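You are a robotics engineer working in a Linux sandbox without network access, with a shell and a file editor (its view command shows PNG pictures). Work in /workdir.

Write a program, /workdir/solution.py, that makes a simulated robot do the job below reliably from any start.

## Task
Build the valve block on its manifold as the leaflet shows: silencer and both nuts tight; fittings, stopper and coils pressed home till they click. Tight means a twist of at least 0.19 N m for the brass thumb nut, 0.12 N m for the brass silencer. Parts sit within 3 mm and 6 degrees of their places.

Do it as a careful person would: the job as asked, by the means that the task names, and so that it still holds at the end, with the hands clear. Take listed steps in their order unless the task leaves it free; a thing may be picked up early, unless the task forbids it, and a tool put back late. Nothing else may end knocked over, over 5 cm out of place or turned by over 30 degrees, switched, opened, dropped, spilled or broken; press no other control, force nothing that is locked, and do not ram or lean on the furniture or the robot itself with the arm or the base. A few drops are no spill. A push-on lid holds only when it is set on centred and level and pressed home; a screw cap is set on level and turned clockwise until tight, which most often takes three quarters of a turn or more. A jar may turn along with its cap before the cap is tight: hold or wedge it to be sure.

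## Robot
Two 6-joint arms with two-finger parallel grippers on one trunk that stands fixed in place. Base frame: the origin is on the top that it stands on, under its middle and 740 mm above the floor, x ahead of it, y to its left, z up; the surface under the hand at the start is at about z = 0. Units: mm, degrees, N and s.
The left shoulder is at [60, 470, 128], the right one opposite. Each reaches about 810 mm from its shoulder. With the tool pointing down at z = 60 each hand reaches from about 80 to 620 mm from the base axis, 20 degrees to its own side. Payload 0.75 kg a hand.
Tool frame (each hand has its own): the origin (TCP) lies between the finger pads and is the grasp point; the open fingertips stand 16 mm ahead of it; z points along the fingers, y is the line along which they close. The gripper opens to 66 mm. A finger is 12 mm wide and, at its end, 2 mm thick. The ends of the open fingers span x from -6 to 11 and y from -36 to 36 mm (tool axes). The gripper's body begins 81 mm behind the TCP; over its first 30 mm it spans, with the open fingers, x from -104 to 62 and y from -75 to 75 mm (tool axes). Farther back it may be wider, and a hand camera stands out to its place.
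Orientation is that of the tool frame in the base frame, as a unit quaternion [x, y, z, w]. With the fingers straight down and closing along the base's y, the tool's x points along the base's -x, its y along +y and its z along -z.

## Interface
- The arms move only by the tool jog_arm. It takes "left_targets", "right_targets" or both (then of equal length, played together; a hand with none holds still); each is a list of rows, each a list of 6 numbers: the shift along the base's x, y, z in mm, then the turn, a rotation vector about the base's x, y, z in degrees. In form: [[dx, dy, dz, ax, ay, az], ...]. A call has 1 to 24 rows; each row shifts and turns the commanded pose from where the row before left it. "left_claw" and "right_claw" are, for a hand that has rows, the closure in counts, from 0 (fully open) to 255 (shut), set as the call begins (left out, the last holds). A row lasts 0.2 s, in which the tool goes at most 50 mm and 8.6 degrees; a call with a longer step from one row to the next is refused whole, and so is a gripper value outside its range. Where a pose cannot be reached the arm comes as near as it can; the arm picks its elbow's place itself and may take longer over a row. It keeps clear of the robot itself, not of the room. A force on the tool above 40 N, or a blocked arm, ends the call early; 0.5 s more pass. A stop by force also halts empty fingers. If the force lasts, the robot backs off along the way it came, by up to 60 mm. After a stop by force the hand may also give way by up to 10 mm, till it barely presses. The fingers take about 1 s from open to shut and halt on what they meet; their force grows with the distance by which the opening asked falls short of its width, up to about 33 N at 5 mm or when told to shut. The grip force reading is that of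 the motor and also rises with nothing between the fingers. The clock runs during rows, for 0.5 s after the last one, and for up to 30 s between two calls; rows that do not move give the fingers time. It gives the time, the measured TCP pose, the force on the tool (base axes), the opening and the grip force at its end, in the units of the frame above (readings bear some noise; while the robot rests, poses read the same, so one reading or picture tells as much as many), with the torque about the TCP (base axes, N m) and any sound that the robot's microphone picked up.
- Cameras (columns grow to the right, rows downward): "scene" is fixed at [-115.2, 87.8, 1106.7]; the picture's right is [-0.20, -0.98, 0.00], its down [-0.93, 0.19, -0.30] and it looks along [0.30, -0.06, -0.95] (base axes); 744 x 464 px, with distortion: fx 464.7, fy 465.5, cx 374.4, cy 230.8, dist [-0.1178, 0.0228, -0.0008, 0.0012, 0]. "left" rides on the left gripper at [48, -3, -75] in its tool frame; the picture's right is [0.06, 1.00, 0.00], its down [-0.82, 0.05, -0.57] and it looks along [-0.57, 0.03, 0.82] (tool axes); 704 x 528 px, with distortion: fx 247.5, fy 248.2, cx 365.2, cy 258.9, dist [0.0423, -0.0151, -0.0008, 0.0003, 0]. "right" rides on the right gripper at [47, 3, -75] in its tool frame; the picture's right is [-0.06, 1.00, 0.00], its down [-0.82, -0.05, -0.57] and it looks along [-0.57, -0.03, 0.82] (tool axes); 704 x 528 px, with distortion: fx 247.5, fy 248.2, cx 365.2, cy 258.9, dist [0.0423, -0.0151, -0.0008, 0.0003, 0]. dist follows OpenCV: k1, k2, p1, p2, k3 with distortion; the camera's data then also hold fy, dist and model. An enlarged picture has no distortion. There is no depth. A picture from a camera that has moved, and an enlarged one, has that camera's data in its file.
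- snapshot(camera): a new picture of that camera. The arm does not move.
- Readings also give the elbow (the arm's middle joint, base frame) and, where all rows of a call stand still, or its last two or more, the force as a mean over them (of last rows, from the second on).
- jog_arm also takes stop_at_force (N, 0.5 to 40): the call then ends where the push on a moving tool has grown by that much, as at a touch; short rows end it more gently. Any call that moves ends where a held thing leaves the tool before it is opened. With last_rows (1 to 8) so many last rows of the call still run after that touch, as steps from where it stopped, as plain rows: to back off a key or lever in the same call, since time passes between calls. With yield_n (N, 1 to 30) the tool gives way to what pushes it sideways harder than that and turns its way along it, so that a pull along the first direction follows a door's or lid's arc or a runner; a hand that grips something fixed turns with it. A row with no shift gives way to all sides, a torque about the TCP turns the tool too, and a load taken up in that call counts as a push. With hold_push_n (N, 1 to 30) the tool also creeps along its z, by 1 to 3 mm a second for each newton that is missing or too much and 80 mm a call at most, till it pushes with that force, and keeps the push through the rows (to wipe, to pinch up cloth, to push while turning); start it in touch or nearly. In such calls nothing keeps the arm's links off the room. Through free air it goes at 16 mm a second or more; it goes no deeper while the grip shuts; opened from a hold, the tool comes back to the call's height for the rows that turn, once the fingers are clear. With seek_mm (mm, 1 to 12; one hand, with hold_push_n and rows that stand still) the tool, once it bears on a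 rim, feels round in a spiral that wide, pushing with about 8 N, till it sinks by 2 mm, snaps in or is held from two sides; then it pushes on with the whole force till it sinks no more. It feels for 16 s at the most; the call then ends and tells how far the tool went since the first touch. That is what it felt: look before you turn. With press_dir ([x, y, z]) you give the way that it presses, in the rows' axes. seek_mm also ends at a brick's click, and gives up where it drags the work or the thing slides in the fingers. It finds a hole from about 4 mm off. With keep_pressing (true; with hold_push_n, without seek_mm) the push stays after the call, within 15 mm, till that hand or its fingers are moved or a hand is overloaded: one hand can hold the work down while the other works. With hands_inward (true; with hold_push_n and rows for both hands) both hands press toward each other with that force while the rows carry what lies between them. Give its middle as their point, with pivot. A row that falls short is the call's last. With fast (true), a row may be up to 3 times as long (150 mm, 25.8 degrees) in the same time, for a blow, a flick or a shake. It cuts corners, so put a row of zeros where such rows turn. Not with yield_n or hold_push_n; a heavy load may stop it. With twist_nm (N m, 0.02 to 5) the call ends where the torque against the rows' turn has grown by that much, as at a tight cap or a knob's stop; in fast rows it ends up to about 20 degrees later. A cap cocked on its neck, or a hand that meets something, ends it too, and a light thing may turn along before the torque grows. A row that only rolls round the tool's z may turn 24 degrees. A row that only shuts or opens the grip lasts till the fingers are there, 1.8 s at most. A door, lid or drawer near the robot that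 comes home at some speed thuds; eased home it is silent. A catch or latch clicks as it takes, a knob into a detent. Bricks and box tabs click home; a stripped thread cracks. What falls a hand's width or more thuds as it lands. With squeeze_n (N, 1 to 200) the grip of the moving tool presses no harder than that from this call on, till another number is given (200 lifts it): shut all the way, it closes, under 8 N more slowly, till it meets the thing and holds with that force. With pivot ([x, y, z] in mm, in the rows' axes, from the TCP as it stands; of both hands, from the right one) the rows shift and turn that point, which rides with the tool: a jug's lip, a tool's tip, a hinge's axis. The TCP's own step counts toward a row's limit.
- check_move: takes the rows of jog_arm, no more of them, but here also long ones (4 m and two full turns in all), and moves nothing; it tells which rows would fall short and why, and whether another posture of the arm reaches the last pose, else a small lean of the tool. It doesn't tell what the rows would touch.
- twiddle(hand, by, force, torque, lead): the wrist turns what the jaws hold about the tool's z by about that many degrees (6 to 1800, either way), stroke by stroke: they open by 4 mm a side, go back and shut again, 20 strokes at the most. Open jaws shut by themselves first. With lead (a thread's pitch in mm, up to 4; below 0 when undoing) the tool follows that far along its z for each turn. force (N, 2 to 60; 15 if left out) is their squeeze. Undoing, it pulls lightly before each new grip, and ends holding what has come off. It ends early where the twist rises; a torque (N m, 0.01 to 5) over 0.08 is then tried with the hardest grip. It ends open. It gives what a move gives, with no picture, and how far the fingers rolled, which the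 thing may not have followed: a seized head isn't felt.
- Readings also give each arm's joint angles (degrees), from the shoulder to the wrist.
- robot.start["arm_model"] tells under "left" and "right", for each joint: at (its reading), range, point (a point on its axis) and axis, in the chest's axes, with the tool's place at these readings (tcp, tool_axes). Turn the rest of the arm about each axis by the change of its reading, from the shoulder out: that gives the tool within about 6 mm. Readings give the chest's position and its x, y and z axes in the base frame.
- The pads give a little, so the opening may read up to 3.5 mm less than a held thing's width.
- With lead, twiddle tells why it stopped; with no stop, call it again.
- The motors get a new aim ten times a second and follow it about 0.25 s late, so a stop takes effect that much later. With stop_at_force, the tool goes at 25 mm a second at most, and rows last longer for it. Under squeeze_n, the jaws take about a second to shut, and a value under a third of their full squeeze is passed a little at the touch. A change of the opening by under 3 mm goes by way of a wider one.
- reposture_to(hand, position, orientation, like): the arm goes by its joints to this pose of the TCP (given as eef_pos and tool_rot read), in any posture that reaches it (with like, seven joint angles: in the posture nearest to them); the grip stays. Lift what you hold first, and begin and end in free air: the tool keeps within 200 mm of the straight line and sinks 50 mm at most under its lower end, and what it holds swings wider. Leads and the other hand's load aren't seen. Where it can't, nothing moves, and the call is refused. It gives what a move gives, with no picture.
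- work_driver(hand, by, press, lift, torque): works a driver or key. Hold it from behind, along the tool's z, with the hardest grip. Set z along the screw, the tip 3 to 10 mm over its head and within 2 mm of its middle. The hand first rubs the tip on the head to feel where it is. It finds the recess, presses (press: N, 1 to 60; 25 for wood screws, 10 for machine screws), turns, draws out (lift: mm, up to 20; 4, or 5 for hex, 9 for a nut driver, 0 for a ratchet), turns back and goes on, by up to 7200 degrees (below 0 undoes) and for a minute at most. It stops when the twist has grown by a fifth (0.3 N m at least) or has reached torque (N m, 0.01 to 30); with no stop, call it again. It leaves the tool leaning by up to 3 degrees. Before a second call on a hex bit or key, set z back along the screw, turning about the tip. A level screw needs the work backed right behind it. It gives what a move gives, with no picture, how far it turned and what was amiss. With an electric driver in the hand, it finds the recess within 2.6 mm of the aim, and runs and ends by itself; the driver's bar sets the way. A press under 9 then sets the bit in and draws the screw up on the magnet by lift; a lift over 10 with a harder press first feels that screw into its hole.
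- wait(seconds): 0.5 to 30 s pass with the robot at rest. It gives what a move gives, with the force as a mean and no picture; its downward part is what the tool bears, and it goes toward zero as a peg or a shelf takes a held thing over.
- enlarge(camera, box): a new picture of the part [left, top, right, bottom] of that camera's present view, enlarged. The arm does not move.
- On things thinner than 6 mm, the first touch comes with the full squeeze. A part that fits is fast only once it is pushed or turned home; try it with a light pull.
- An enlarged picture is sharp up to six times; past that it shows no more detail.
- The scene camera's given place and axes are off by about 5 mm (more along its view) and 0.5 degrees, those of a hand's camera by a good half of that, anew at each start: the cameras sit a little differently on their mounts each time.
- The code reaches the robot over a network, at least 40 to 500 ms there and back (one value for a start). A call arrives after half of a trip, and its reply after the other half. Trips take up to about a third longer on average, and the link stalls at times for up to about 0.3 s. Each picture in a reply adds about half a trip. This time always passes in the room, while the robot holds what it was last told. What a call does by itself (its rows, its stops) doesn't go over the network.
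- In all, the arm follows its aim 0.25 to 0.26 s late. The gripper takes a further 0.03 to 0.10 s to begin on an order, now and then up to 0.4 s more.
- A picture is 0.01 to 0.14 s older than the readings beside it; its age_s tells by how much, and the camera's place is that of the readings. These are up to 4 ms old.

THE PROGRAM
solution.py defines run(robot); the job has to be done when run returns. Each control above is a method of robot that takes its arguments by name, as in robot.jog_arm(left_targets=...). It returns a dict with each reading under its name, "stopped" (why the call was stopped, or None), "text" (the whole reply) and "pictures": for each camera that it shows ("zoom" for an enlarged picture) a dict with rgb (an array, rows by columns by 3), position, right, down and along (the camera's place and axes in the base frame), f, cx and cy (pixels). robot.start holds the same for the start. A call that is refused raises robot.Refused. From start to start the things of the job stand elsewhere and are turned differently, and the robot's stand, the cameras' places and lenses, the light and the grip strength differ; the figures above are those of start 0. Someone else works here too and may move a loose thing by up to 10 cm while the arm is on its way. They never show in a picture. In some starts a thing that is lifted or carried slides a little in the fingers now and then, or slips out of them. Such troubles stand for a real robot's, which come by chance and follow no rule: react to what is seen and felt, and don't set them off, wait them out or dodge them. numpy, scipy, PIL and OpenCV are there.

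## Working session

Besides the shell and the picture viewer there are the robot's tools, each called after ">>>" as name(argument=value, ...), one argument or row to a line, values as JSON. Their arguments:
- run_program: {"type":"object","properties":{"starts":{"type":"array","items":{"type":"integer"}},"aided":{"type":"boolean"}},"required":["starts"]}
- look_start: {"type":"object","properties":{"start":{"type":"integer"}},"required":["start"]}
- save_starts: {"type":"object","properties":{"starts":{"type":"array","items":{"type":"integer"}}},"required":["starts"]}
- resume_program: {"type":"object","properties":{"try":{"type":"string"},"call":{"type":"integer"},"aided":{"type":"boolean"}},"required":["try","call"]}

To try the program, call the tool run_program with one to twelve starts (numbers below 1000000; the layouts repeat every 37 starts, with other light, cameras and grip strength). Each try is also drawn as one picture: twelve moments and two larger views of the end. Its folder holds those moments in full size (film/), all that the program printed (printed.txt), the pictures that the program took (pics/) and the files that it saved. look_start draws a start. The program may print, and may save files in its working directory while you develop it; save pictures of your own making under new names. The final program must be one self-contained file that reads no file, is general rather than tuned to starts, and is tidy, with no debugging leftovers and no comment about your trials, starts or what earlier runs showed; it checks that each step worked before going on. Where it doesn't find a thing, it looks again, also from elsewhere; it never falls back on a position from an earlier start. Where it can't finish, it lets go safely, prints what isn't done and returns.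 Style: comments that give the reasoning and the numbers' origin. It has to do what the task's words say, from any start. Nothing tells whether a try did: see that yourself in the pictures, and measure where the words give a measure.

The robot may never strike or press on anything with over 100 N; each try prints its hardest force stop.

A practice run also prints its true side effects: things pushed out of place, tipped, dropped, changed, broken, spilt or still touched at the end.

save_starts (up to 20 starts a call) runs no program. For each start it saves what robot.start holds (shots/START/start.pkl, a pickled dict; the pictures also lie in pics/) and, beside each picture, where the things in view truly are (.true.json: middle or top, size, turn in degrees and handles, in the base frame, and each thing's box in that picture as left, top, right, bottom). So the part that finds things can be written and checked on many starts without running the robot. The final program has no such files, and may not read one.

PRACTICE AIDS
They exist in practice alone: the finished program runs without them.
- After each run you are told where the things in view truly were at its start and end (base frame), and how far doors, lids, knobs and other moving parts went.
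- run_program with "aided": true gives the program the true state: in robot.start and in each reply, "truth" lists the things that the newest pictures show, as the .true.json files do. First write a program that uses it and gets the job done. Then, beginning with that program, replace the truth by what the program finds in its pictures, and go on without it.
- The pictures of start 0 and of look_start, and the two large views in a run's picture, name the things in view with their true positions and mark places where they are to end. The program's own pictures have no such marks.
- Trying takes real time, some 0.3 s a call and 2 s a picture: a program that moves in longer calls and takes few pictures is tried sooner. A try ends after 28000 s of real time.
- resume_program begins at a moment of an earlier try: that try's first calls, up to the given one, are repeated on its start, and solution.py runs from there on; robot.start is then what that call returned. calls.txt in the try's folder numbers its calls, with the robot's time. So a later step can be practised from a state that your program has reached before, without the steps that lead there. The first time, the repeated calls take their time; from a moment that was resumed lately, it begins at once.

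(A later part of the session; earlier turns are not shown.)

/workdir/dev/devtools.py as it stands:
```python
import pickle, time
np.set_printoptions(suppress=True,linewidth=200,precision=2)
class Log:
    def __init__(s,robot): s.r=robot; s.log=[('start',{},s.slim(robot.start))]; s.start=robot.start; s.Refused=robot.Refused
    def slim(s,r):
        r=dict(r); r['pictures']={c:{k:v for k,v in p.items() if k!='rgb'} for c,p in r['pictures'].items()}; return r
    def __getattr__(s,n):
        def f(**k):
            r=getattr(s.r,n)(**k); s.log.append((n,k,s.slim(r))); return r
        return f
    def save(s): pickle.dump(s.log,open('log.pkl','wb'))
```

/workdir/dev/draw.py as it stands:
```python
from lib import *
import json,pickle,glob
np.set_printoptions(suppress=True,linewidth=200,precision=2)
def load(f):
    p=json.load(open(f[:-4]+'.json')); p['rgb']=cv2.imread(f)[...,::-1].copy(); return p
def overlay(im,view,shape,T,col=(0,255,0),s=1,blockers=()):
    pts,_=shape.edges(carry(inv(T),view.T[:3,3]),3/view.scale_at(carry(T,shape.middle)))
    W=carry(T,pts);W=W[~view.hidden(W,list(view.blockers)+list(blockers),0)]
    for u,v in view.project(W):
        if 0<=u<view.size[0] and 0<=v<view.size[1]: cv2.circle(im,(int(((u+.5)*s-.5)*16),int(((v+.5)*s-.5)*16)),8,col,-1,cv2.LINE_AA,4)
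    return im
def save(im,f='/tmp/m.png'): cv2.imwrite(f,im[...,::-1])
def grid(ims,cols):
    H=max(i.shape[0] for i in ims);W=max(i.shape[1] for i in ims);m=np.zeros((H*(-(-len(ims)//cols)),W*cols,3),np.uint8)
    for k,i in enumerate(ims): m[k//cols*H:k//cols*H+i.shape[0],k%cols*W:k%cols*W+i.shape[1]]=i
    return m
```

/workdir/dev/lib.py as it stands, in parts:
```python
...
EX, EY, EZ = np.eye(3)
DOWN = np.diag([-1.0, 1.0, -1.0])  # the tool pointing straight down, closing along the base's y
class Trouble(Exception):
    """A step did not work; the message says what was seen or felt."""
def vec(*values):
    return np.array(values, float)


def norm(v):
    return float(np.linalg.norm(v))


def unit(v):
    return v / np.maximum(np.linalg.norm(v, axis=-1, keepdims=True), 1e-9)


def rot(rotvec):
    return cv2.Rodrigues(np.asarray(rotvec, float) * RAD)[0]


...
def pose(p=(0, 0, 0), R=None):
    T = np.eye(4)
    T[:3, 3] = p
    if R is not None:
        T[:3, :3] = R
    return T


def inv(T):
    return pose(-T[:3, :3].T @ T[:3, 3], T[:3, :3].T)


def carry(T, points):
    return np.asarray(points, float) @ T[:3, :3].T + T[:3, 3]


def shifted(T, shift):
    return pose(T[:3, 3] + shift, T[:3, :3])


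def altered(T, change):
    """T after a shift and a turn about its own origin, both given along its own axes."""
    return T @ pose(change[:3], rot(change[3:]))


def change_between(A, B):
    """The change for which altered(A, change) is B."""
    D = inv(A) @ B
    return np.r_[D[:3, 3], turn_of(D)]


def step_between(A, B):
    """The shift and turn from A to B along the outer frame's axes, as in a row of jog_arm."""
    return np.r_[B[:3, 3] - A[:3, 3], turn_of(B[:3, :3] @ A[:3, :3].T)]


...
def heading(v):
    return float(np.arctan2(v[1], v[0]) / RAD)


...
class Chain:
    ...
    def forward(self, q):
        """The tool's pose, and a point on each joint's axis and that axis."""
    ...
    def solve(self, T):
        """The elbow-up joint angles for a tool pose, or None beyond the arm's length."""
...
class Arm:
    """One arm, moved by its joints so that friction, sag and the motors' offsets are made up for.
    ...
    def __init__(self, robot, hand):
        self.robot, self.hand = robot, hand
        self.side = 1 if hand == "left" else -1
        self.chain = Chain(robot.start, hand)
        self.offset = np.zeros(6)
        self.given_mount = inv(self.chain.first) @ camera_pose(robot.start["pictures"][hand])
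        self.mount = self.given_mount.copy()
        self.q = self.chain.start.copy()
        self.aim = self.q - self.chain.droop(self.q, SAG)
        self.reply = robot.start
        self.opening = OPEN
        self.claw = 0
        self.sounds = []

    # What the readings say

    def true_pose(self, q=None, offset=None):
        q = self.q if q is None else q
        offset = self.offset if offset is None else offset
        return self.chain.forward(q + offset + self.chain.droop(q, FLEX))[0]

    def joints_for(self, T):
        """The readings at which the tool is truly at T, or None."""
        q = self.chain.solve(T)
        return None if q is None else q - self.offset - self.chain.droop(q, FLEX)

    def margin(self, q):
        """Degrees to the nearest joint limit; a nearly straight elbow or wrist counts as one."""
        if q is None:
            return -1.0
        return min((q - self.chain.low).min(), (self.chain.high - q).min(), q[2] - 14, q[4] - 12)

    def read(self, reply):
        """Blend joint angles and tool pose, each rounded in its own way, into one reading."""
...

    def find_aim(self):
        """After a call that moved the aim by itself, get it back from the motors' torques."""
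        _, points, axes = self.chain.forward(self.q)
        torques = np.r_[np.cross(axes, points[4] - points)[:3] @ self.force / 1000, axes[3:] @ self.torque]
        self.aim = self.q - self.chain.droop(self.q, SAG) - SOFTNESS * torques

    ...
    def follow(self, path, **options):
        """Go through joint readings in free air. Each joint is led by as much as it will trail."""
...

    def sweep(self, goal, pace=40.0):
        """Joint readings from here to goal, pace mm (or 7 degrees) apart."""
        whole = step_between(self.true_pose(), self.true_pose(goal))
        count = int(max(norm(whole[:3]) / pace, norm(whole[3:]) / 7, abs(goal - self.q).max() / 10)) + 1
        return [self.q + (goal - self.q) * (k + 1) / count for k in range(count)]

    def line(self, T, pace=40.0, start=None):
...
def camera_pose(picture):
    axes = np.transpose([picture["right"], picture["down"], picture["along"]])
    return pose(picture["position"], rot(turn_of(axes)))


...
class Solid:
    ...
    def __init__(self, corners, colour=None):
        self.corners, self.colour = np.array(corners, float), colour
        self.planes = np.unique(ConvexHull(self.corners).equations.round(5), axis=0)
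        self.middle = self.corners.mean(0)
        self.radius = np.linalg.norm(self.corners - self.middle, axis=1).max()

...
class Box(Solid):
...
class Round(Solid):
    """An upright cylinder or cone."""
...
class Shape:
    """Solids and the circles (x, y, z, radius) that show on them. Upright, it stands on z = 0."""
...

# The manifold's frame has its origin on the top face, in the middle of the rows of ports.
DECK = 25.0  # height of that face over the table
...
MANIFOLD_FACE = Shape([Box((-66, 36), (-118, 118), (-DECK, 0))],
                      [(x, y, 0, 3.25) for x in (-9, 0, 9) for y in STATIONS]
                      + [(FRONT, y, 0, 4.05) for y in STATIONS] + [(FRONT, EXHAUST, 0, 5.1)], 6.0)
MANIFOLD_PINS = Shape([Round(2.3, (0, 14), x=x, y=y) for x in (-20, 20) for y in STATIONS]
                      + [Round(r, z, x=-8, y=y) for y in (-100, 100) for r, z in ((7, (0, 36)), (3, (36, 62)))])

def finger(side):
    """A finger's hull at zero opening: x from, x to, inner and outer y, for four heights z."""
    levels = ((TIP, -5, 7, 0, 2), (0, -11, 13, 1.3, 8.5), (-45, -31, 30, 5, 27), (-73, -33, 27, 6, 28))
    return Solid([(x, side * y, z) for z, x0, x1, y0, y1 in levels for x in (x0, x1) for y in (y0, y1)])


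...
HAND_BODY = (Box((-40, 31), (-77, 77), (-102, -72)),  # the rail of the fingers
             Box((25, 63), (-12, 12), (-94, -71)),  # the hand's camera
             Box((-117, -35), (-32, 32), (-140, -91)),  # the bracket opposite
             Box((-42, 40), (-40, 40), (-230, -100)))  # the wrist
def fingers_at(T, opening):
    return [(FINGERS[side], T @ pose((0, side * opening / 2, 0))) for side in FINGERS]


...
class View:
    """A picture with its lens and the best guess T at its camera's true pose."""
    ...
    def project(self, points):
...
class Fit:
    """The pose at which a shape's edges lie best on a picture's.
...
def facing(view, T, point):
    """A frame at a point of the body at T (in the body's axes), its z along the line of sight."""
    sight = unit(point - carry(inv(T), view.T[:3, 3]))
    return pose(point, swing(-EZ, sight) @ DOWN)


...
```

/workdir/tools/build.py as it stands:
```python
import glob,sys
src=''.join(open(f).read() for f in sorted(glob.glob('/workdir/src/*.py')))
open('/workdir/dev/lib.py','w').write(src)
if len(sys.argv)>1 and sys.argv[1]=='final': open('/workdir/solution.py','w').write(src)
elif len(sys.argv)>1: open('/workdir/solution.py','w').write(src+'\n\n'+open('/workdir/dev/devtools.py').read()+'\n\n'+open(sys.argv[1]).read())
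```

View /tmp/m.png

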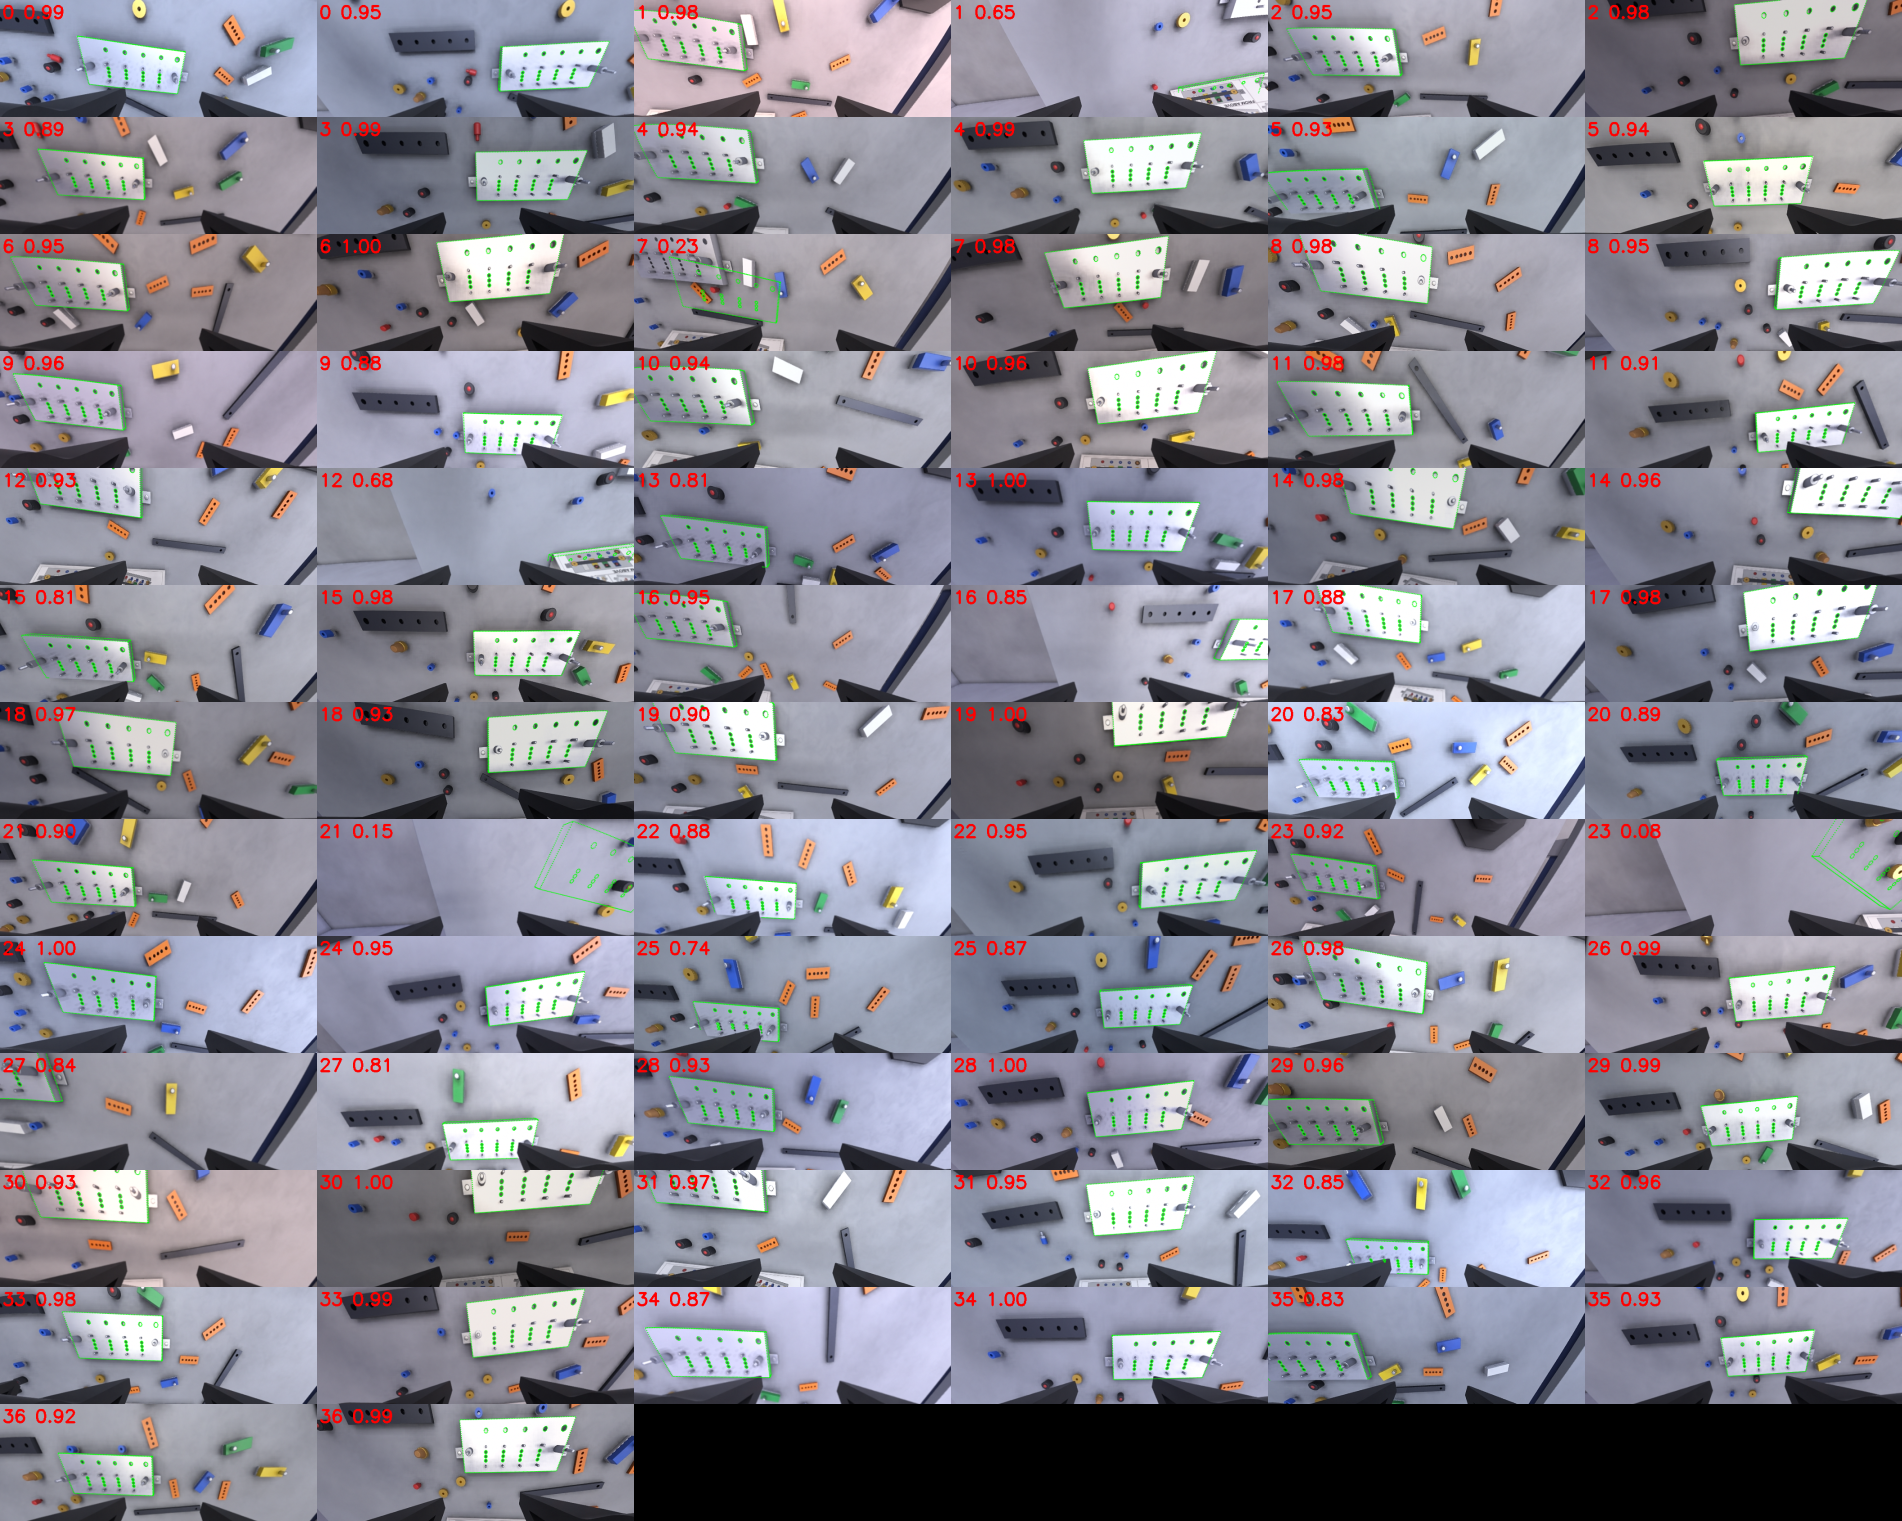

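```bash
cd /workdir && cat > src/e_cell.py <<'E'


# ----------------------------------------------------------------------------------------------
# The work cell: what stands where, and how a hand gets about and looks
# ----------------------------------------------------------------------------------------------

class Thing:
    def __init__(self, name, shape, T):
        self.name, self.shape, self.T = name, shape, T
        self.fixed = True

    def bodies(self):
        return [(solid, self.T) for solid in self.shape.solids]

    def middle(self):
        return carry(self.T, self.shape.middle)


class Room:
    """The things to keep clear of, as a cloud of points on their skins."""

    def __init__(self, things):
        self.points = np.vstack([carry(thing.T, thing.shape.skin) for thing in things])

    def clearance(self, T, opening, load=(), cap=30.0, floor=0.0):
        """The least gap, up to cap, round a hand at T and its load of (solid, pose in the tool).

        The fingertips may come as low as floor before the table counts against them.
        """
        bodies = fingers_at(np.eye(4), opening) + [(box, np.eye(4)) for box in HAND_BODY] + list(load)
        local = carry(inv(T), self.points)
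        local = local[(abs(local - (-27, 0, -95)) < vec(95, 80, 165) + cap).all(1) | (bool(load) & (abs(local) < 130 + cap).all(1))]
        gap = cap
        for index, (solid, place) in enumerate(bodies):
            gap = min(gap, carry(T @ place, solid.corners)[:, 2].min() + (floor if index < 2 else 0))
            near = carry(inv(place), local)
            near = near[((near > solid.low - gap) & (near < solid.high + gap)).all(1)] if gap > 0 else near[:0]
            if len(near):
                gap = min(gap, solid.distance(near).min())
        return gap


class Cell:
    def __init__(self, robot):
        self.robot = robot
        self.arms = [Arm(robot, hand) for hand in ("left", "right")]
        self.things = [Thing("mast", MAST, np.eye(4))]
        self.things += [Thing("arm base", ARM_BASE, pose((*arm.chain.shoulder[:2], 0))) for arm in self.arms]
        self.manifold = None
        self.sightings = []

    def room(self, without=()):
        return Room([thing for thing in self.things if thing not in without])

    # Getting about

    def raised(self, arm, q, lift, pull):
        """q with the wrist so much higher and nearer to the shoulder, and the tool turned alike."""
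        T, points, _ = arm.chain.forward(q)
        wrist = points[4] - arm.chain.shoulder
        height = wrist[2] + lift
        longest = arm.chain.upper + arm.chain.fore - 8
        radius = min(max(norm(wrist[:2]) - pull, min(norm(wrist[:2]), 260)), np.sqrt(max(longest ** 2 - height ** 2, 1)))
        found = arm.chain.solve(shifted(T, np.r_[unit(wrist[:2]) * radius, height] - wrist))
        return found if arm.margin(found) > 0 else q

    def route(self, arm, goal):
        """A path to the joint readings goal: the lowest of a few that keeps clear of everything."""
        room, load = self.room([arm.held]), arm.load()

        def gap(q):
            return room.clearance(arm.true_pose(q), arm.opening, load)

        ends = [(arm.true_pose(q)[:3, 3], gap(q)) for q in (arm.q, goal)]

        def spare(q):  # the gap asked for grows with the distance from a tight start or goal
            here = arm.true_pose(q)[:3, 3]
            return gap(q) - min(25, *[0.8 * end - 1 + 0.15 * norm(here - point) for point, end in ends])

        best = (-np.inf, None)
        for lift, pull in ((0, 0), (40, 0), (80, 0), (0, 60), (50, 80), (130, 40), (100, 160), (160, 260)):
            stops = [arm.q, self.raised(arm, arm.q, lift, pull), self.raised(arm, goal, lift, pull), goal]
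            worst = min(spare(q) for a, b in zip(stops, stops[1:]) for q in arm.sweep(a, b, 20))
            if worst > best[0]:
                best = (worst, stops)
            if worst >= 0:
                break
        if best[0] < -10:
            raise Trouble("no free way was found for the %s hand" % arm.hand)
        return [q for a, b in zip(best[1], best[1][1:]) for q in arm.sweep(a, b)]

    def travel(self, arm, goal):
        other = self.arms[arm is self.arms[0]]
        if other.true_pose()[1, 3] * other.side < 330:
            self.park(other)
        self.go(arm, goal)

    def go(self, arm, goal):
        for _ in range(3):
            if arm.follow(self.route(arm, goal)):
                return
        raise Trouble("the %s arm was stopped on its way: %s" % (arm.hand, arm.reply["stopped"]))

    def park(self, arm):
        self.go(arm, arm.joints_for(pose(arm.chain.shoulder * (1, 1, 0) + (260, 0, 230), DOWN)))

    # Looking

    def look(self, arm, points=None, zoom=6.0):
        """A picture from the hand's camera; given points, the part of it that holds them."""
        box = None
        if points is not None:
            lens = View(self.robot.start["pictures"][arm.hand], arm.true_pose() @ arm.mount)
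            pixels = np.clip(lens.project(points), 0, lens.size)
            size = lens.size * np.clip((np.ptp(pixels, axis=0) / lens.size).max(), 1 / zoom, 1)
            corner = np.clip((pixels.min(0) + pixels.max(0) - size) / 2, 0, lens.size - size)
            if size[0] < 0.8 * lens.size[0]:
                box = [int(v) for v in np.r_[corner, corner + size]]
        if box:
            picture = self.robot.enlarge(camera=arm.hand, box=box)["pictures"]["zoom"]
        else:
            picture = self.robot.snapshot(camera=arm.hand)["pictures"][arm.hand]
        arm.read_camera(picture)
        view = View(picture, arm.true_pose() @ arm.mount)
        view.blockers = fingers_at(arm.true_pose(), arm.opening)
        return view

    def viewpoint(self, arm, target, distance, roll=0.0, lean=0.0, side=0.0):
        """Joint readings that show target just over the fingertips, or None.

        The hand is rolled from its arm's plane, and leans outward and sideways by about as much as
        asked: more outward where the arm is too short.
        """
        room, load = self.room([arm.held]), arm.load()
        outward = rot(EZ * heading(target - arm.chain.shoulder))
        sight = unit(vec(-0.15, 0, 1))
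        for more, far in sorted(itertools.product((0, -10, 10, 20, 30, 40, 50), (0, 40, 80, 140)), key=lambda c: abs(c[0]) * 3 + c[1]):
            R = outward @ rot((side, -min(lean + more, 55), 0)) @ rot(EZ * roll) @ DOWN
            T = pose(target - R @ (sight * (distance + far) + arm.mount[:3, 3]), R)
            q = arm.joints_for(T)
            if arm.margin(q) > 5 and room.clearance(T, arm.opening, load) >= 28:
                return q
        return None

    # Calibration

    def find_manifold(self, arm):
        """Look for the manifold from high up, from one place after another."""
        first = [self.manifold.middle()] if self.manifold else []
        for target in first + [vec(x, y * arm.side, DECK) for x, y in ((300, 0), (300, 130), (220, -100), (400, -100), (180, 100), (420, 120))]:
            goal = self.viewpoint(arm, target, 380, roll=-heading(target - arm.chain.shoulder))
            if goal is not None:
                self.travel(arm, goal)
                fit = find_manifold(self.look(arm))
                if fit.support > 0.7 and fit.count > 200:
                    return fit
        raise Trouble("the manifold was not found")

    def calibrate(self):
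        """Find the joints' offsets, the cameras' mounts and the manifold from views of it."""
        for arm in self.arms:
            fit = self.find_manifold(arm)
            if not self.manifold:
                self.manifold = Thing("manifold", MANIFOLD, pose((*fit.T[:2, 3], DECK), rot(EZ * heading(fit.T[:3, 0]))))
                self.things.append(self.manifold)
            self.note_sighting(arm, fit)
            # Distance, roll, lean and side lean vary as widely as the job's own poses will.
            for distance, roll, lean, side in ((270, -10, 0, 0), (240, 100, 0, 0), (240, 50, 10, 22), (230, 0, 40, 0),
                                               (380, -30, 45, 0), (250, -70, 10, -20), (230, 40, -10, 0)):
                target = carry(self.manifold.T, (-15, 35 * arm.side, 0))
                goal = self.viewpoint(arm, target, distance, roll * arm.side, lean, side * arm.side)
                if goal is None:
                    continue
                self.travel(arm, goal)
                view, M = self.look(arm, carry(self.manifold.T, MANIFOLD_FACE.corners * 1.25)), self.manifold.T
                fit = Fit(view, MANIFOLD_FACE, M, (7, 7, 7, 2, 2, 2), [(s, M) for s in MANIFOLD_PINS.solids],
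                          facing(view, M, vec(-15, 0, 0)), 2.0)
                if fit.support > 0.65 and fit.count > 120:
                    self.note_sighting(arm, fit)
            if sum(seen[0] is arm for seen in self.sightings) < 4:
                raise Trouble("the %s camera saw the manifold too seldom to be trusted" % arm.hand)

    def note_sighting(self, arm, fit):
        """Add a view of the manifold, and fit everything to all views so far."""
        spread = np.linalg.inv(fit.sharpness + 1e-6 * np.eye(6)) + np.diag(vec(0.2, 0.2, 0.3, 0.06, 0.06, 0.05) ** 2)
        weight = np.linalg.inv(np.linalg.cholesky(spread))
        self.sightings.append((arm, arm.q, inv(fit.view.T) @ fit.T @ fit.pivot, fit.pivot, weight))
        # Per arm: six offsets, and the mount's error as the task gives it; then the manifold's place.
        doubt = np.r_[np.tile(vec(2, 2, 2, 2.5, 2.5, 2.5, 3, 3, 3, 0.3, 0.3, 0.3), 2), 50, 50, 0.3, 10]

        def misfit(x):
            M = self.manifold.T @ pose(x[24:27], rot(EZ * x[27]))
            M[2, 3] = DECK + x[26]
            rows = []
            for who, q, seen, pivot, root in self.sightings:
                own = x[12 * self.arms.index(who):]
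                camera = who.true_pose(q, own[:6]) @ altered(who.given_mount, own[6:12])
                miss = root @ change_between(camera @ seen, M @ pivot)
                rows.append(miss / (1 + miss @ miss / 40) ** 0.25)  # a bad view counts for less
            return np.r_[np.ravel(rows), x / doubt]

        guess = np.r_[np.ravel([np.r_[a.offset, change_between(a.given_mount, a.mount)] for a in self.arms]), np.zeros(4)]
        x = least_squares(misfit, guess, x_scale=doubt, method="lm", ftol=1e-3).x
        for who, own in zip(self.arms, x[:24].reshape(2, 12)):
            who.offset, who.mount = own[:6], altered(who.given_mount, own[6:])
        self.manifold.T = self.manifold.T @ pose((x[24], x[25], 0), rot(EZ * x[27]))
E
python3 - <<'E'
s=open('/workdir/src/b_arm.py').read()
s=s.replace('''    def sweep(self, goal, pace=40.0):
        """Joint readings from here to goal, pace mm (or 7 degrees) apart."""
        whole = step_between(self.true_pose(), self.true_pose(goal))
        count = int(max(norm(whole[:3]) / pace, norm(whole[3:]) / 7, abs(goal - self.q).max() / 10)) + 1
        return [self.q + (goal - self.q) * (k + 1) / count for k in range(count)]
''','''    def sweep(self, start, goal, pace=40.0):
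        """Joint readings from start to goal, pace mm (or 7 degrees) apart."""
        whole = step_between(self.true_pose(start), self.true_pose(goal))
        count = int(np.ceil(max(norm(whole[:3]) / pace, norm(whole[3:]) / 7, abs(goal - start).max() / 10)))
        return [start + (goal - start) * (k + 1) / count for k in range(count)] or [goal]
''')
s=s.replace('''    def find_aim(self):''','''    def read_camera(self, picture):
        """A picture tells where the arm has crept to since the last reading."""
        self.q = self.chain.solve(camera_pose(picture) @ inv(self.given_mount))

    def load(self):
        """The solids that the hand holds, with their poses in the tool's frame."""
        return [(solid, self.hold) for solid in self.held.shape.solids] if self.held else []

    def find_aim(self):''')
s=s.replace('''        self.sounds = []
''','''        self.sounds = []
        self.held, self.hold = None, None  # the part in the fingers, and its pose in the tool's frame
''')
open('/workdir/src/b_arm.py','w').write(s)
s=open('/workdir/src/c_shapes.py').read()
s=s.replace('''        self.middle = self.corners.mean(0)
''','''        self.middle, self.low, self.high = self.corners.mean(0), self.corners.min(0), self.corners.max(0)
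''')
s=s.replace('''

def finger(side):''','''
MANIFOLD = Shape(MANIFOLD_FACE.solids + MANIFOLD_PINS.solids)
MAST = Shape([Round(60, (0, 30)), Round(32, (30, 520))], spacing=12.0)
ARM_BASE = Shape([Round(112, (0, 24)), Round(80, (24, 110))], spacing=12.0)


def finger(side):''')
open('/workdir/src/c_shapes.py','w').write(s)
E
cat > dev/x2.py <<'E'
def run(robot):
    robot=Log(robot)
    try: body(robot)
    finally: robot.save()
def body(robot):
    c=Cell(robot);t=time.process_time();truth=robot.start['truth']
    c.things.append(Thing('board',Shape([Box((520,700),(-260,260),(0,300))],spacing=15),np.eye(4)))
    c.calibrate()
    print('cpu',time.process_time()-t,'sim',c.arms[1].reply['time'],len(c.sightings),c.manifold.T[:3,3],heading(c.manifold.T[:3,0]))
    for a in c.arms: print(a.offset,change_between(a.given_mount,a.mount))
    pickle.dump(dict(s=[(a.hand,)+tuple(r) for a,*r in c.sightings],M=c.manifold.T,arms={a.hand:(a.offset,a.mount) for a in c.arms}),open('cal.pkl','wb'))
    # survey
    for a in c.arms[::-1]:
        S=a.chain.shoulder*(1,1,0)
        for r,hs in ((500,(-100,-72,-45,-15,12)),(370,(10,-30,-65,-100)),(230,(-105,-50,5))):
            for h in hs:
                q=c.viewpoint(a,S+rot(EZ*h*a.side)@EX*r,340)
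                if q is None: print('none',r,h);continue
                c.travel(a,q);c.look(a)
    print('cpu',time.process_time()-t,'sim',c.arms[0].reply['time'])
E
python3 tools/build.py dev/x2.py; python3 -c "
import pickle,sys;sys.path.insert(0,'dev')
from lib import *
class R: start=pickle.load(open('shots/0/start.pkl','rb'))
a=Arm(R,'left');print(a.chain.low,a.chain.high)"
```

```text
[-175.00996077 -182.78369239   -9.2180274  -174.96709547 -105.02842983
 -175.05322921] [174.99003923  -8.78369239 166.7819726  175.03290453 125.97157017
 174.94677079]
```

>>> run_program(
  starts=[0,5,14,31],
  aided=true,
)

```text
start 0: the program ran to its end; ended at 143 s after 82 calls; force stops 0; side effects: none; picture: runs/008_start0/film.png
truly, at the start (base frame, mm): orange seal plate middle [342.0, 321.0, 4.0], turned -27.0 degrees; orange seal plate middle [527.0, 399.0, 4.0], turned -33.0 degrees; orange seal plate middle [172.0, 171.0, 4.0], turned 77.0 degrees; orange seal plate middle [246.0, 300.0, 4.0], turned -36.0 degrees; blue valve middle [124.0, 231.0, 23.0], turned 111.0 degrees; green valve middle [265.0, 405.0, 23.0], turned -155.0 degrees; yellow valve middle [424.0, 358.0, 23.0], turned 132.0 degrees; white blanking block middle [329.0, 397.0, 14.0], turned -141.0 degrees; clamping strap middle [466.0, 98.0, 5.0], turned 66.0 degrees; black coil middle [190.0, -341.0, 13.0], turned 45.0 degrees; black coil middle [477.0, -221.0, 13.0], turned -146.0 degrees; black coil middle [369.0, -125.0, 13.0], turned -56.0 degrees; brass thumb nut middle [386.0, -319.0, 9.0], turned -30.0 degrees; brass thumb nut middle [236.0, 92.0, 9.0], turned -50.0 degrees; blue air fitting middle [363.0, -221.0, 16.0], turned -173.0 degrees; blue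 air fitting middle [452.0, -160.0, 16.0], turned -175.0 degrees
truly, at the end (base frame, mm): orange seal plate middle [342.0, 321.0, 4.0], turned -27.0 degrees; orange seal plate middle [527.0, 399.0, 4.0], turned -33.0 degrees; orange seal plate middle [172.0, 171.0, 4.0], turned 77.0 degrees; orange seal plate middle [246.0, 300.0, 4.0], turned -36.0 degrees; blue valve middle [124.0, 231.0, 23.0], turned 111.0 degrees; green valve middle [265.0, 405.0, 23.0], turned -155.0 degrees; yellow valve middle [424.0, 358.0, 23.0], turned 132.0 degrees; white blanking block middle [329.0, 397.0, 14.0], turned -141.0 degrees; clamping strap middle [466.0, 98.0, 5.0], turned 66.0 degrees; black coil middle [190.0, -341.0, 13.0], turned 45.0 degrees; black coil middle [477.0, -221.0, 13.0], turned -146.0 degrees; black coil middle [369.0, -125.0, 13.0], turned -56.0 degrees; brass thumb nut middle [386.0, -319.0, 9.0], turned -30.0 degrees; brass thumb nut middle [236.0, 92.0, 9.0], turned -50.0 degrees; blue air fitting middle [363.0, -221.0, 16.0], turned -173.0 degrees; blue air fitting middle [452.0, -160.0, 16.0], turned -175.0 degrees
cpu 4.510461005 sim 69.4 16 [361.5   79.74  25.  ] -0.19884090078221714
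[ 0.13  0.14 -0.41 -0.32  0.54 -3.31] [ 1.47  1.44  1.18 -0.38 -0.06 -0.12]
[-1.67 -0.08 -0.29  3.53  1.53 -1.18] [-1.27 -2.13 -2.73 -0.18  0.5   0.34]
cpu 5.7675143349999995 sim 142.5

start 5: the program ran to its end; ended at 176 s after 82 calls; force stops 0; side effects: none; picture: runs/008_start5/film.png
truly, at the start (base frame, mm): orange seal plate middle [371.0, 115.0, 4.0], turned 173.0 degrees; orange seal plate middle [218.0, -30.0, 4.0], turned -178.0 degrees; orange seal plate middle [368.0, 327.0, 4.0], turned 91.0 degrees; blue valve middle [291.0, 197.0, 23.0], turned 68.0 degrees; green valve middle [638.0, 156.0, 23.0], turned 55.0 degrees; yellow valve middle [175.0, 57.0, 23.0], turned -5.0 degrees; white blanking block middle [259.0, 279.0, 14.0], turned -144.0 degrees; clamping strap middle [490.0, 157.0, 5.0], turned 91.0 degrees; black coil middle [242.0, -226.0, 13.0], turned -50.0 degrees; black coil middle [396.0, -302.0, 13.0], turned -118.0 degrees; black coil middle [121.0, -246.0, 13.0], turned 16.0 degrees; brass thumb nut middle [477.0, -181.0, 9.0], turned 73.0 degrees; brass thumb nut middle [495.0, -284.0, 9.0], turned -118.0 degrees; blue air fitting middle [219.0, -160.0, 16.0], turned -129.0 degrees; blue air fitting middle [362.0, -406.0, 16.0], turned 61.0 degrees; blue air fitting middle [260.0, -152.0, 16.0], turned 1.0 degrees
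truly, at the end (base frame, mm): orange seal plate middle [371.0, 115.0, 4.0], turned 173.0 degrees; orange seal plate middle [218.0, -30.0, 4.0], turned -178.0 degrees; orange seal plate middle [368.0, 327.0, 4.0], turned 91.0 degrees; blue valve middle [291.0, 197.0, 23.0], turned 68.0 degrees; green valve middle [638.0, 156.0, 23.0], turned 55.0 degrees; yellow valve middle [175.0, 57.0, 23.0], turned -5.0 degrees; white blanking block middle [259.0, 279.0, 14.0], turned -144.0 degrees; clamping strap middle [490.0, 157.0, 5.0], turned 91.0 degrees; black coil middle [242.0, -226.0, 13.0], turned -50.0 degrees; black coil middle [396.0, -302.0, 13.0], turned -118.0 degrees; black coil middle [121.0, -246.0, 13.0], turned 16.0 degrees; brass thumb nut middle [477.0, -181.0, 9.0], turned 73.0 degrees; brass thumb nut middle [495.0, -284.0, 9.0], turned -118.0 degrees; blue air fitting middle [219.0, -160.0, 16.0], turned -129.0 degrees; blue air fitting middle [362.0, -406.0, 16.0], turned 61.0 degrees; blue air fitting middle [260.0, -152.0, 16.0], turned 1.0 degrees
cpu 4.654585538 sim 81.9 16 [ 366.09 -117.82   25.  ] 0.8072127763315746
[ 0.3   0.18 -0.47  0.07  0.44  3.96] [ 1.61  3.25 -2.23  0.02 -0.03  0.03]
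[ 1.32  0.52 -0.23 -2.03 -2.58 -0.73] [-0.04  2.1   2.27 -0.05 -0.02 -0.02]
cpu 5.88635074 sim 175.4

start 14: the program ran to its end; ended at 154 s after 82 calls; force stops 0; side effects: none; picture: runs/008_start14/film.png
truly, at the start (base frame, mm): orange seal plate middle [289.0, 251.0, 4.0], turned 26.0 degrees; orange seal plate middle [-35.0, 160.0, 4.0], turned -10.0 degrees; orange seal plate middle [433.0, 429.0, 4.0], turned 9.0 degrees; orange seal plate middle [175.0, 320.0, 4.0], turned -89.0 degrees; blue valve middle [89.0, 142.0, 23.0], turned -19.0 degrees; green valve middle [184.0, 419.0, 23.0], turned -33.0 degrees; yellow valve middle [276.0, 477.0, 23.0], turned 179.0 degrees; white blanking block middle [288.0, 326.0, 14.0], turned 145.0 degrees; clamping strap middle [364.0, 258.0, 5.0], turned 101.0 degrees; black coil middle [154.0, 153.0, 13.0], turned -125.0 degrees; black coil middle [6.0, -93.0, 13.0], turned -171.0 degrees; black coil middle [357.0, -95.0, 13.0], turned -35.0 degrees; brass thumb nut middle [341.0, -330.0, 9.0], turned -88.0 degrees; brass thumb nut middle [336.0, 17.0, 9.0], turned -31.0 degrees; blue air fitting middle [158.0, 201.0, 16.0], turned -23.0 degrees; blue air fitting middle [235.0, -144.0, 16.0], turned -85.0 degrees
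truly, at the end (base frame, mm): orange seal plate middle [289.0, 251.0, 4.0], turned 26.0 degrees; orange seal plate middle [-35.0, 160.0, 4.0], turned -10.0 degrees; orange seal plate middle [433.0, 429.0, 4.0], turned 9.0 degrees; orange seal plate middle [175.0, 320.0, 4.0], turned -89.0 degrees; blue valve middle [89.0, 142.0, 23.0], turned -19.0 degrees; green valve middle [184.0, 419.0, 23.0], turned -33.0 degrees; yellow valve middle [276.0, 477.0, 23.0], turned 179.0 degrees; white blanking block middle [288.0, 326.0, 14.0], turned 145.0 degrees; clamping strap middle [364.0, 258.0, 5.0], turned 101.0 degrees; black coil middle [154.0, 153.0, 13.0], turned -125.0 degrees; black coil middle [6.0, -93.0, 13.0], turned -171.0 degrees; black coil middle [357.0, -95.0, 13.0], turned -35.0 degrees; brass thumb nut middle [341.0, -330.0, 9.0], turned -88.0 degrees; brass thumb nut middle [336.0, 17.0, 9.0], turned -31.0 degrees; blue air fitting middle [158.0, 201.0, 16.0], turned -23.0 degrees; blue air fitting middle [235.0, -144.0, 16.0], turned -85.0 degrees
cpu 4.343800209 sim 74.3 16 [265.57  76.42  25.  ] -0.6026720498647877
[-0.14 -0.13 -0.2  -1.65 -2.3  -3.22] [-5.68 -1.89  2.19 -0.1  -0.14 -0.1 ]
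[-0.59  0.2  -0.01 -0.76  0.59 -5.55] [-1.44  1.89 -0.13  0.13 -0.02 -0.1 ]
cpu 5.578390512 sim 153.3

start 31: the program ran to its end; ended at 167 s after 83 calls; force stops 0; side effects: none; picture: runs/008_start31/film.png
truly, at the start (base frame, mm): orange seal plate middle [170.0, -284.0, 4.0], turned 5.0 degrees; orange seal plate middle [85.0, 97.0, 4.0], turned -165.0 degrees; orange seal plate middle [373.0, -8.0, 4.0], turned -154.0 degrees; orange seal plate middle [235.0, 269.0, 4.0], turned -90.0 degrees; blue valve middle [140.0, 277.0, 23.0], turned -168.0 degrees; green valve middle [138.0, 10.0, 23.0], turned 106.0 degrees; yellow valve middle [23.0, 242.0, 23.0], turned 11.0 degrees; white blanking block middle [254.0, 146.0, 14.0], turned -124.0 degrees; clamping strap middle [422.0, 240.0, 5.0], turned -154.0 degrees; black coil middle [385.0, -230.0, 13.0], turned -77.0 degrees; black coil middle [401.0, -171.0, 13.0], turned 147.0 degrees; black coil middle [298.0, -581.0, 13.0], turned -21.0 degrees; brass thumb nut middle [122.0, -163.0, 9.0], turned -122.0 degrees; brass thumb nut middle [22.0, -263.0, 9.0], turned 65.0 degrees; blue air fitting middle [359.0, -149.0, 16.0], turned 160.0 degrees; blue air fitting middle [298.0, -387.0, 8.0], turned 93.0 degrees
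truly, at the end (base frame, mm): orange seal plate middle [170.0, -284.0, 4.0], turned 5.0 degrees; orange seal plate middle [85.0, 97.0, 4.0], turned -165.0 degrees; orange seal plate middle [373.0, -8.0, 4.0], turned -154.0 degrees; orange seal plate middle [235.0, 269.0, 4.0], turned -90.0 degrees; blue valve middle [140.0, 277.0, 23.0], turned -168.0 degrees; green valve middle [138.0, 10.0, 23.0], turned 106.0 degrees; yellow valve middle [23.0, 242.0, 23.0], turned 11.0 degrees; white blanking block middle [254.0, 146.0, 14.0], turned -124.0 degrees; clamping strap middle [422.0, 240.0, 5.0], turned -154.0 degrees; black coil middle [385.0, -230.0, 13.0], turned -77.0 degrees; black coil middle [401.0, -171.0, 13.0], turned 147.0 degrees; black coil middle [298.0, -581.0, 13.0], turned -21.0 degrees; brass thumb nut middle [122.0, -163.0, 9.0], turned -122.0 degrees; brass thumb nut middle [22.0, -263.0, 9.0], turned 65.0 degrees; blue air fitting middle [359.0, -149.0, 16.0], turned 160.0 degrees; blue air fitting middle [298.0, -387.0, 8.0], turned 93.0 degrees
cpu 4.379441611 sim 80.0 16 [ 267.47 -120.35   25.  ] -0.1656167681575128
[ 1.17  0.15 -0.43 -3.03 -0.59 -0.34] [ 1.59  2.12 -2.02 -0.12 -0.   -0.02]
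[-0.65 -0.31  0.21  1.9  -1.73 -0.08] [ 3.2  -2.38 -1.97 -0.07  0.15  0.08]
cpu 5.490774968999999 sim 166.7
```

```bash
cd /workdir/dev && cat >> draw.py <<'E'
class Run:
    """calibrated views of a logged run"""
    def __init__(s,d):
        s.d=d='/workdir/runs/'+d+'/';s.log=pickle.load(open(d+'log.pkl','rb'));s.start=s.log[0][2]
        s.cal=pickle.load(open(d+'cal.pkl','rb'));s.M=s.cal['M'];s.A={h:Arm(s,h) for h in ('left','right')}
        for h,a in s.A.items(): a.offset,a.mount=s.cal['arms'][h]
        s.pics=[];last=s.start
        for i,(n,k,r) in enumerate(s.log):
            if 'left_opening' in r: last=r
            if n in('snapshot','enlarge') and k['camera']!='scene': s.pics.append((i,k['camera'],last[k['camera']+'_opening'],list(r['pictures'])[0]))
        fs=sorted(f for f in glob.glob(d+'pics/*.png') if '000_' not in f and 'scene' not in f)
        s.files=fs
    def view(s,j):
        i,h,o,c=s.pics[j];a=s.A[h];p=load(s.files[j]);a.read_camera(p);v=View(p,a.true_pose()@a.mount);v.blockers=fingers_at(a.true_pose(),o);v.hand=h;v.tool=a.true_pose();return v
E
cat > e12.py <<'E'
from draw import *
import sys
R=Run(sys.argv[1]);ims=[]
print(len(R.pics),len(R.files))
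for j in range(len(R.pics)-24,len(R.pics)):
    v=R.view(j);im=v.rgb.copy()
    for t in R.start['truth']:
        a,b,c=np.array(t['size'])/2
        overlay(im,v,Shape([Box((-a,a),(-b,b),(-c,c))]),pose(t['centre'],rot(EZ*t['yaw'])))
    ims.append(cv2.resize(im[:300],None,fx=.68,fy=.68,interpolation=cv2.INTER_AREA))
save(grid(ims,4))
E
python3 e12.py 008_start5
```

```text
40 40
```

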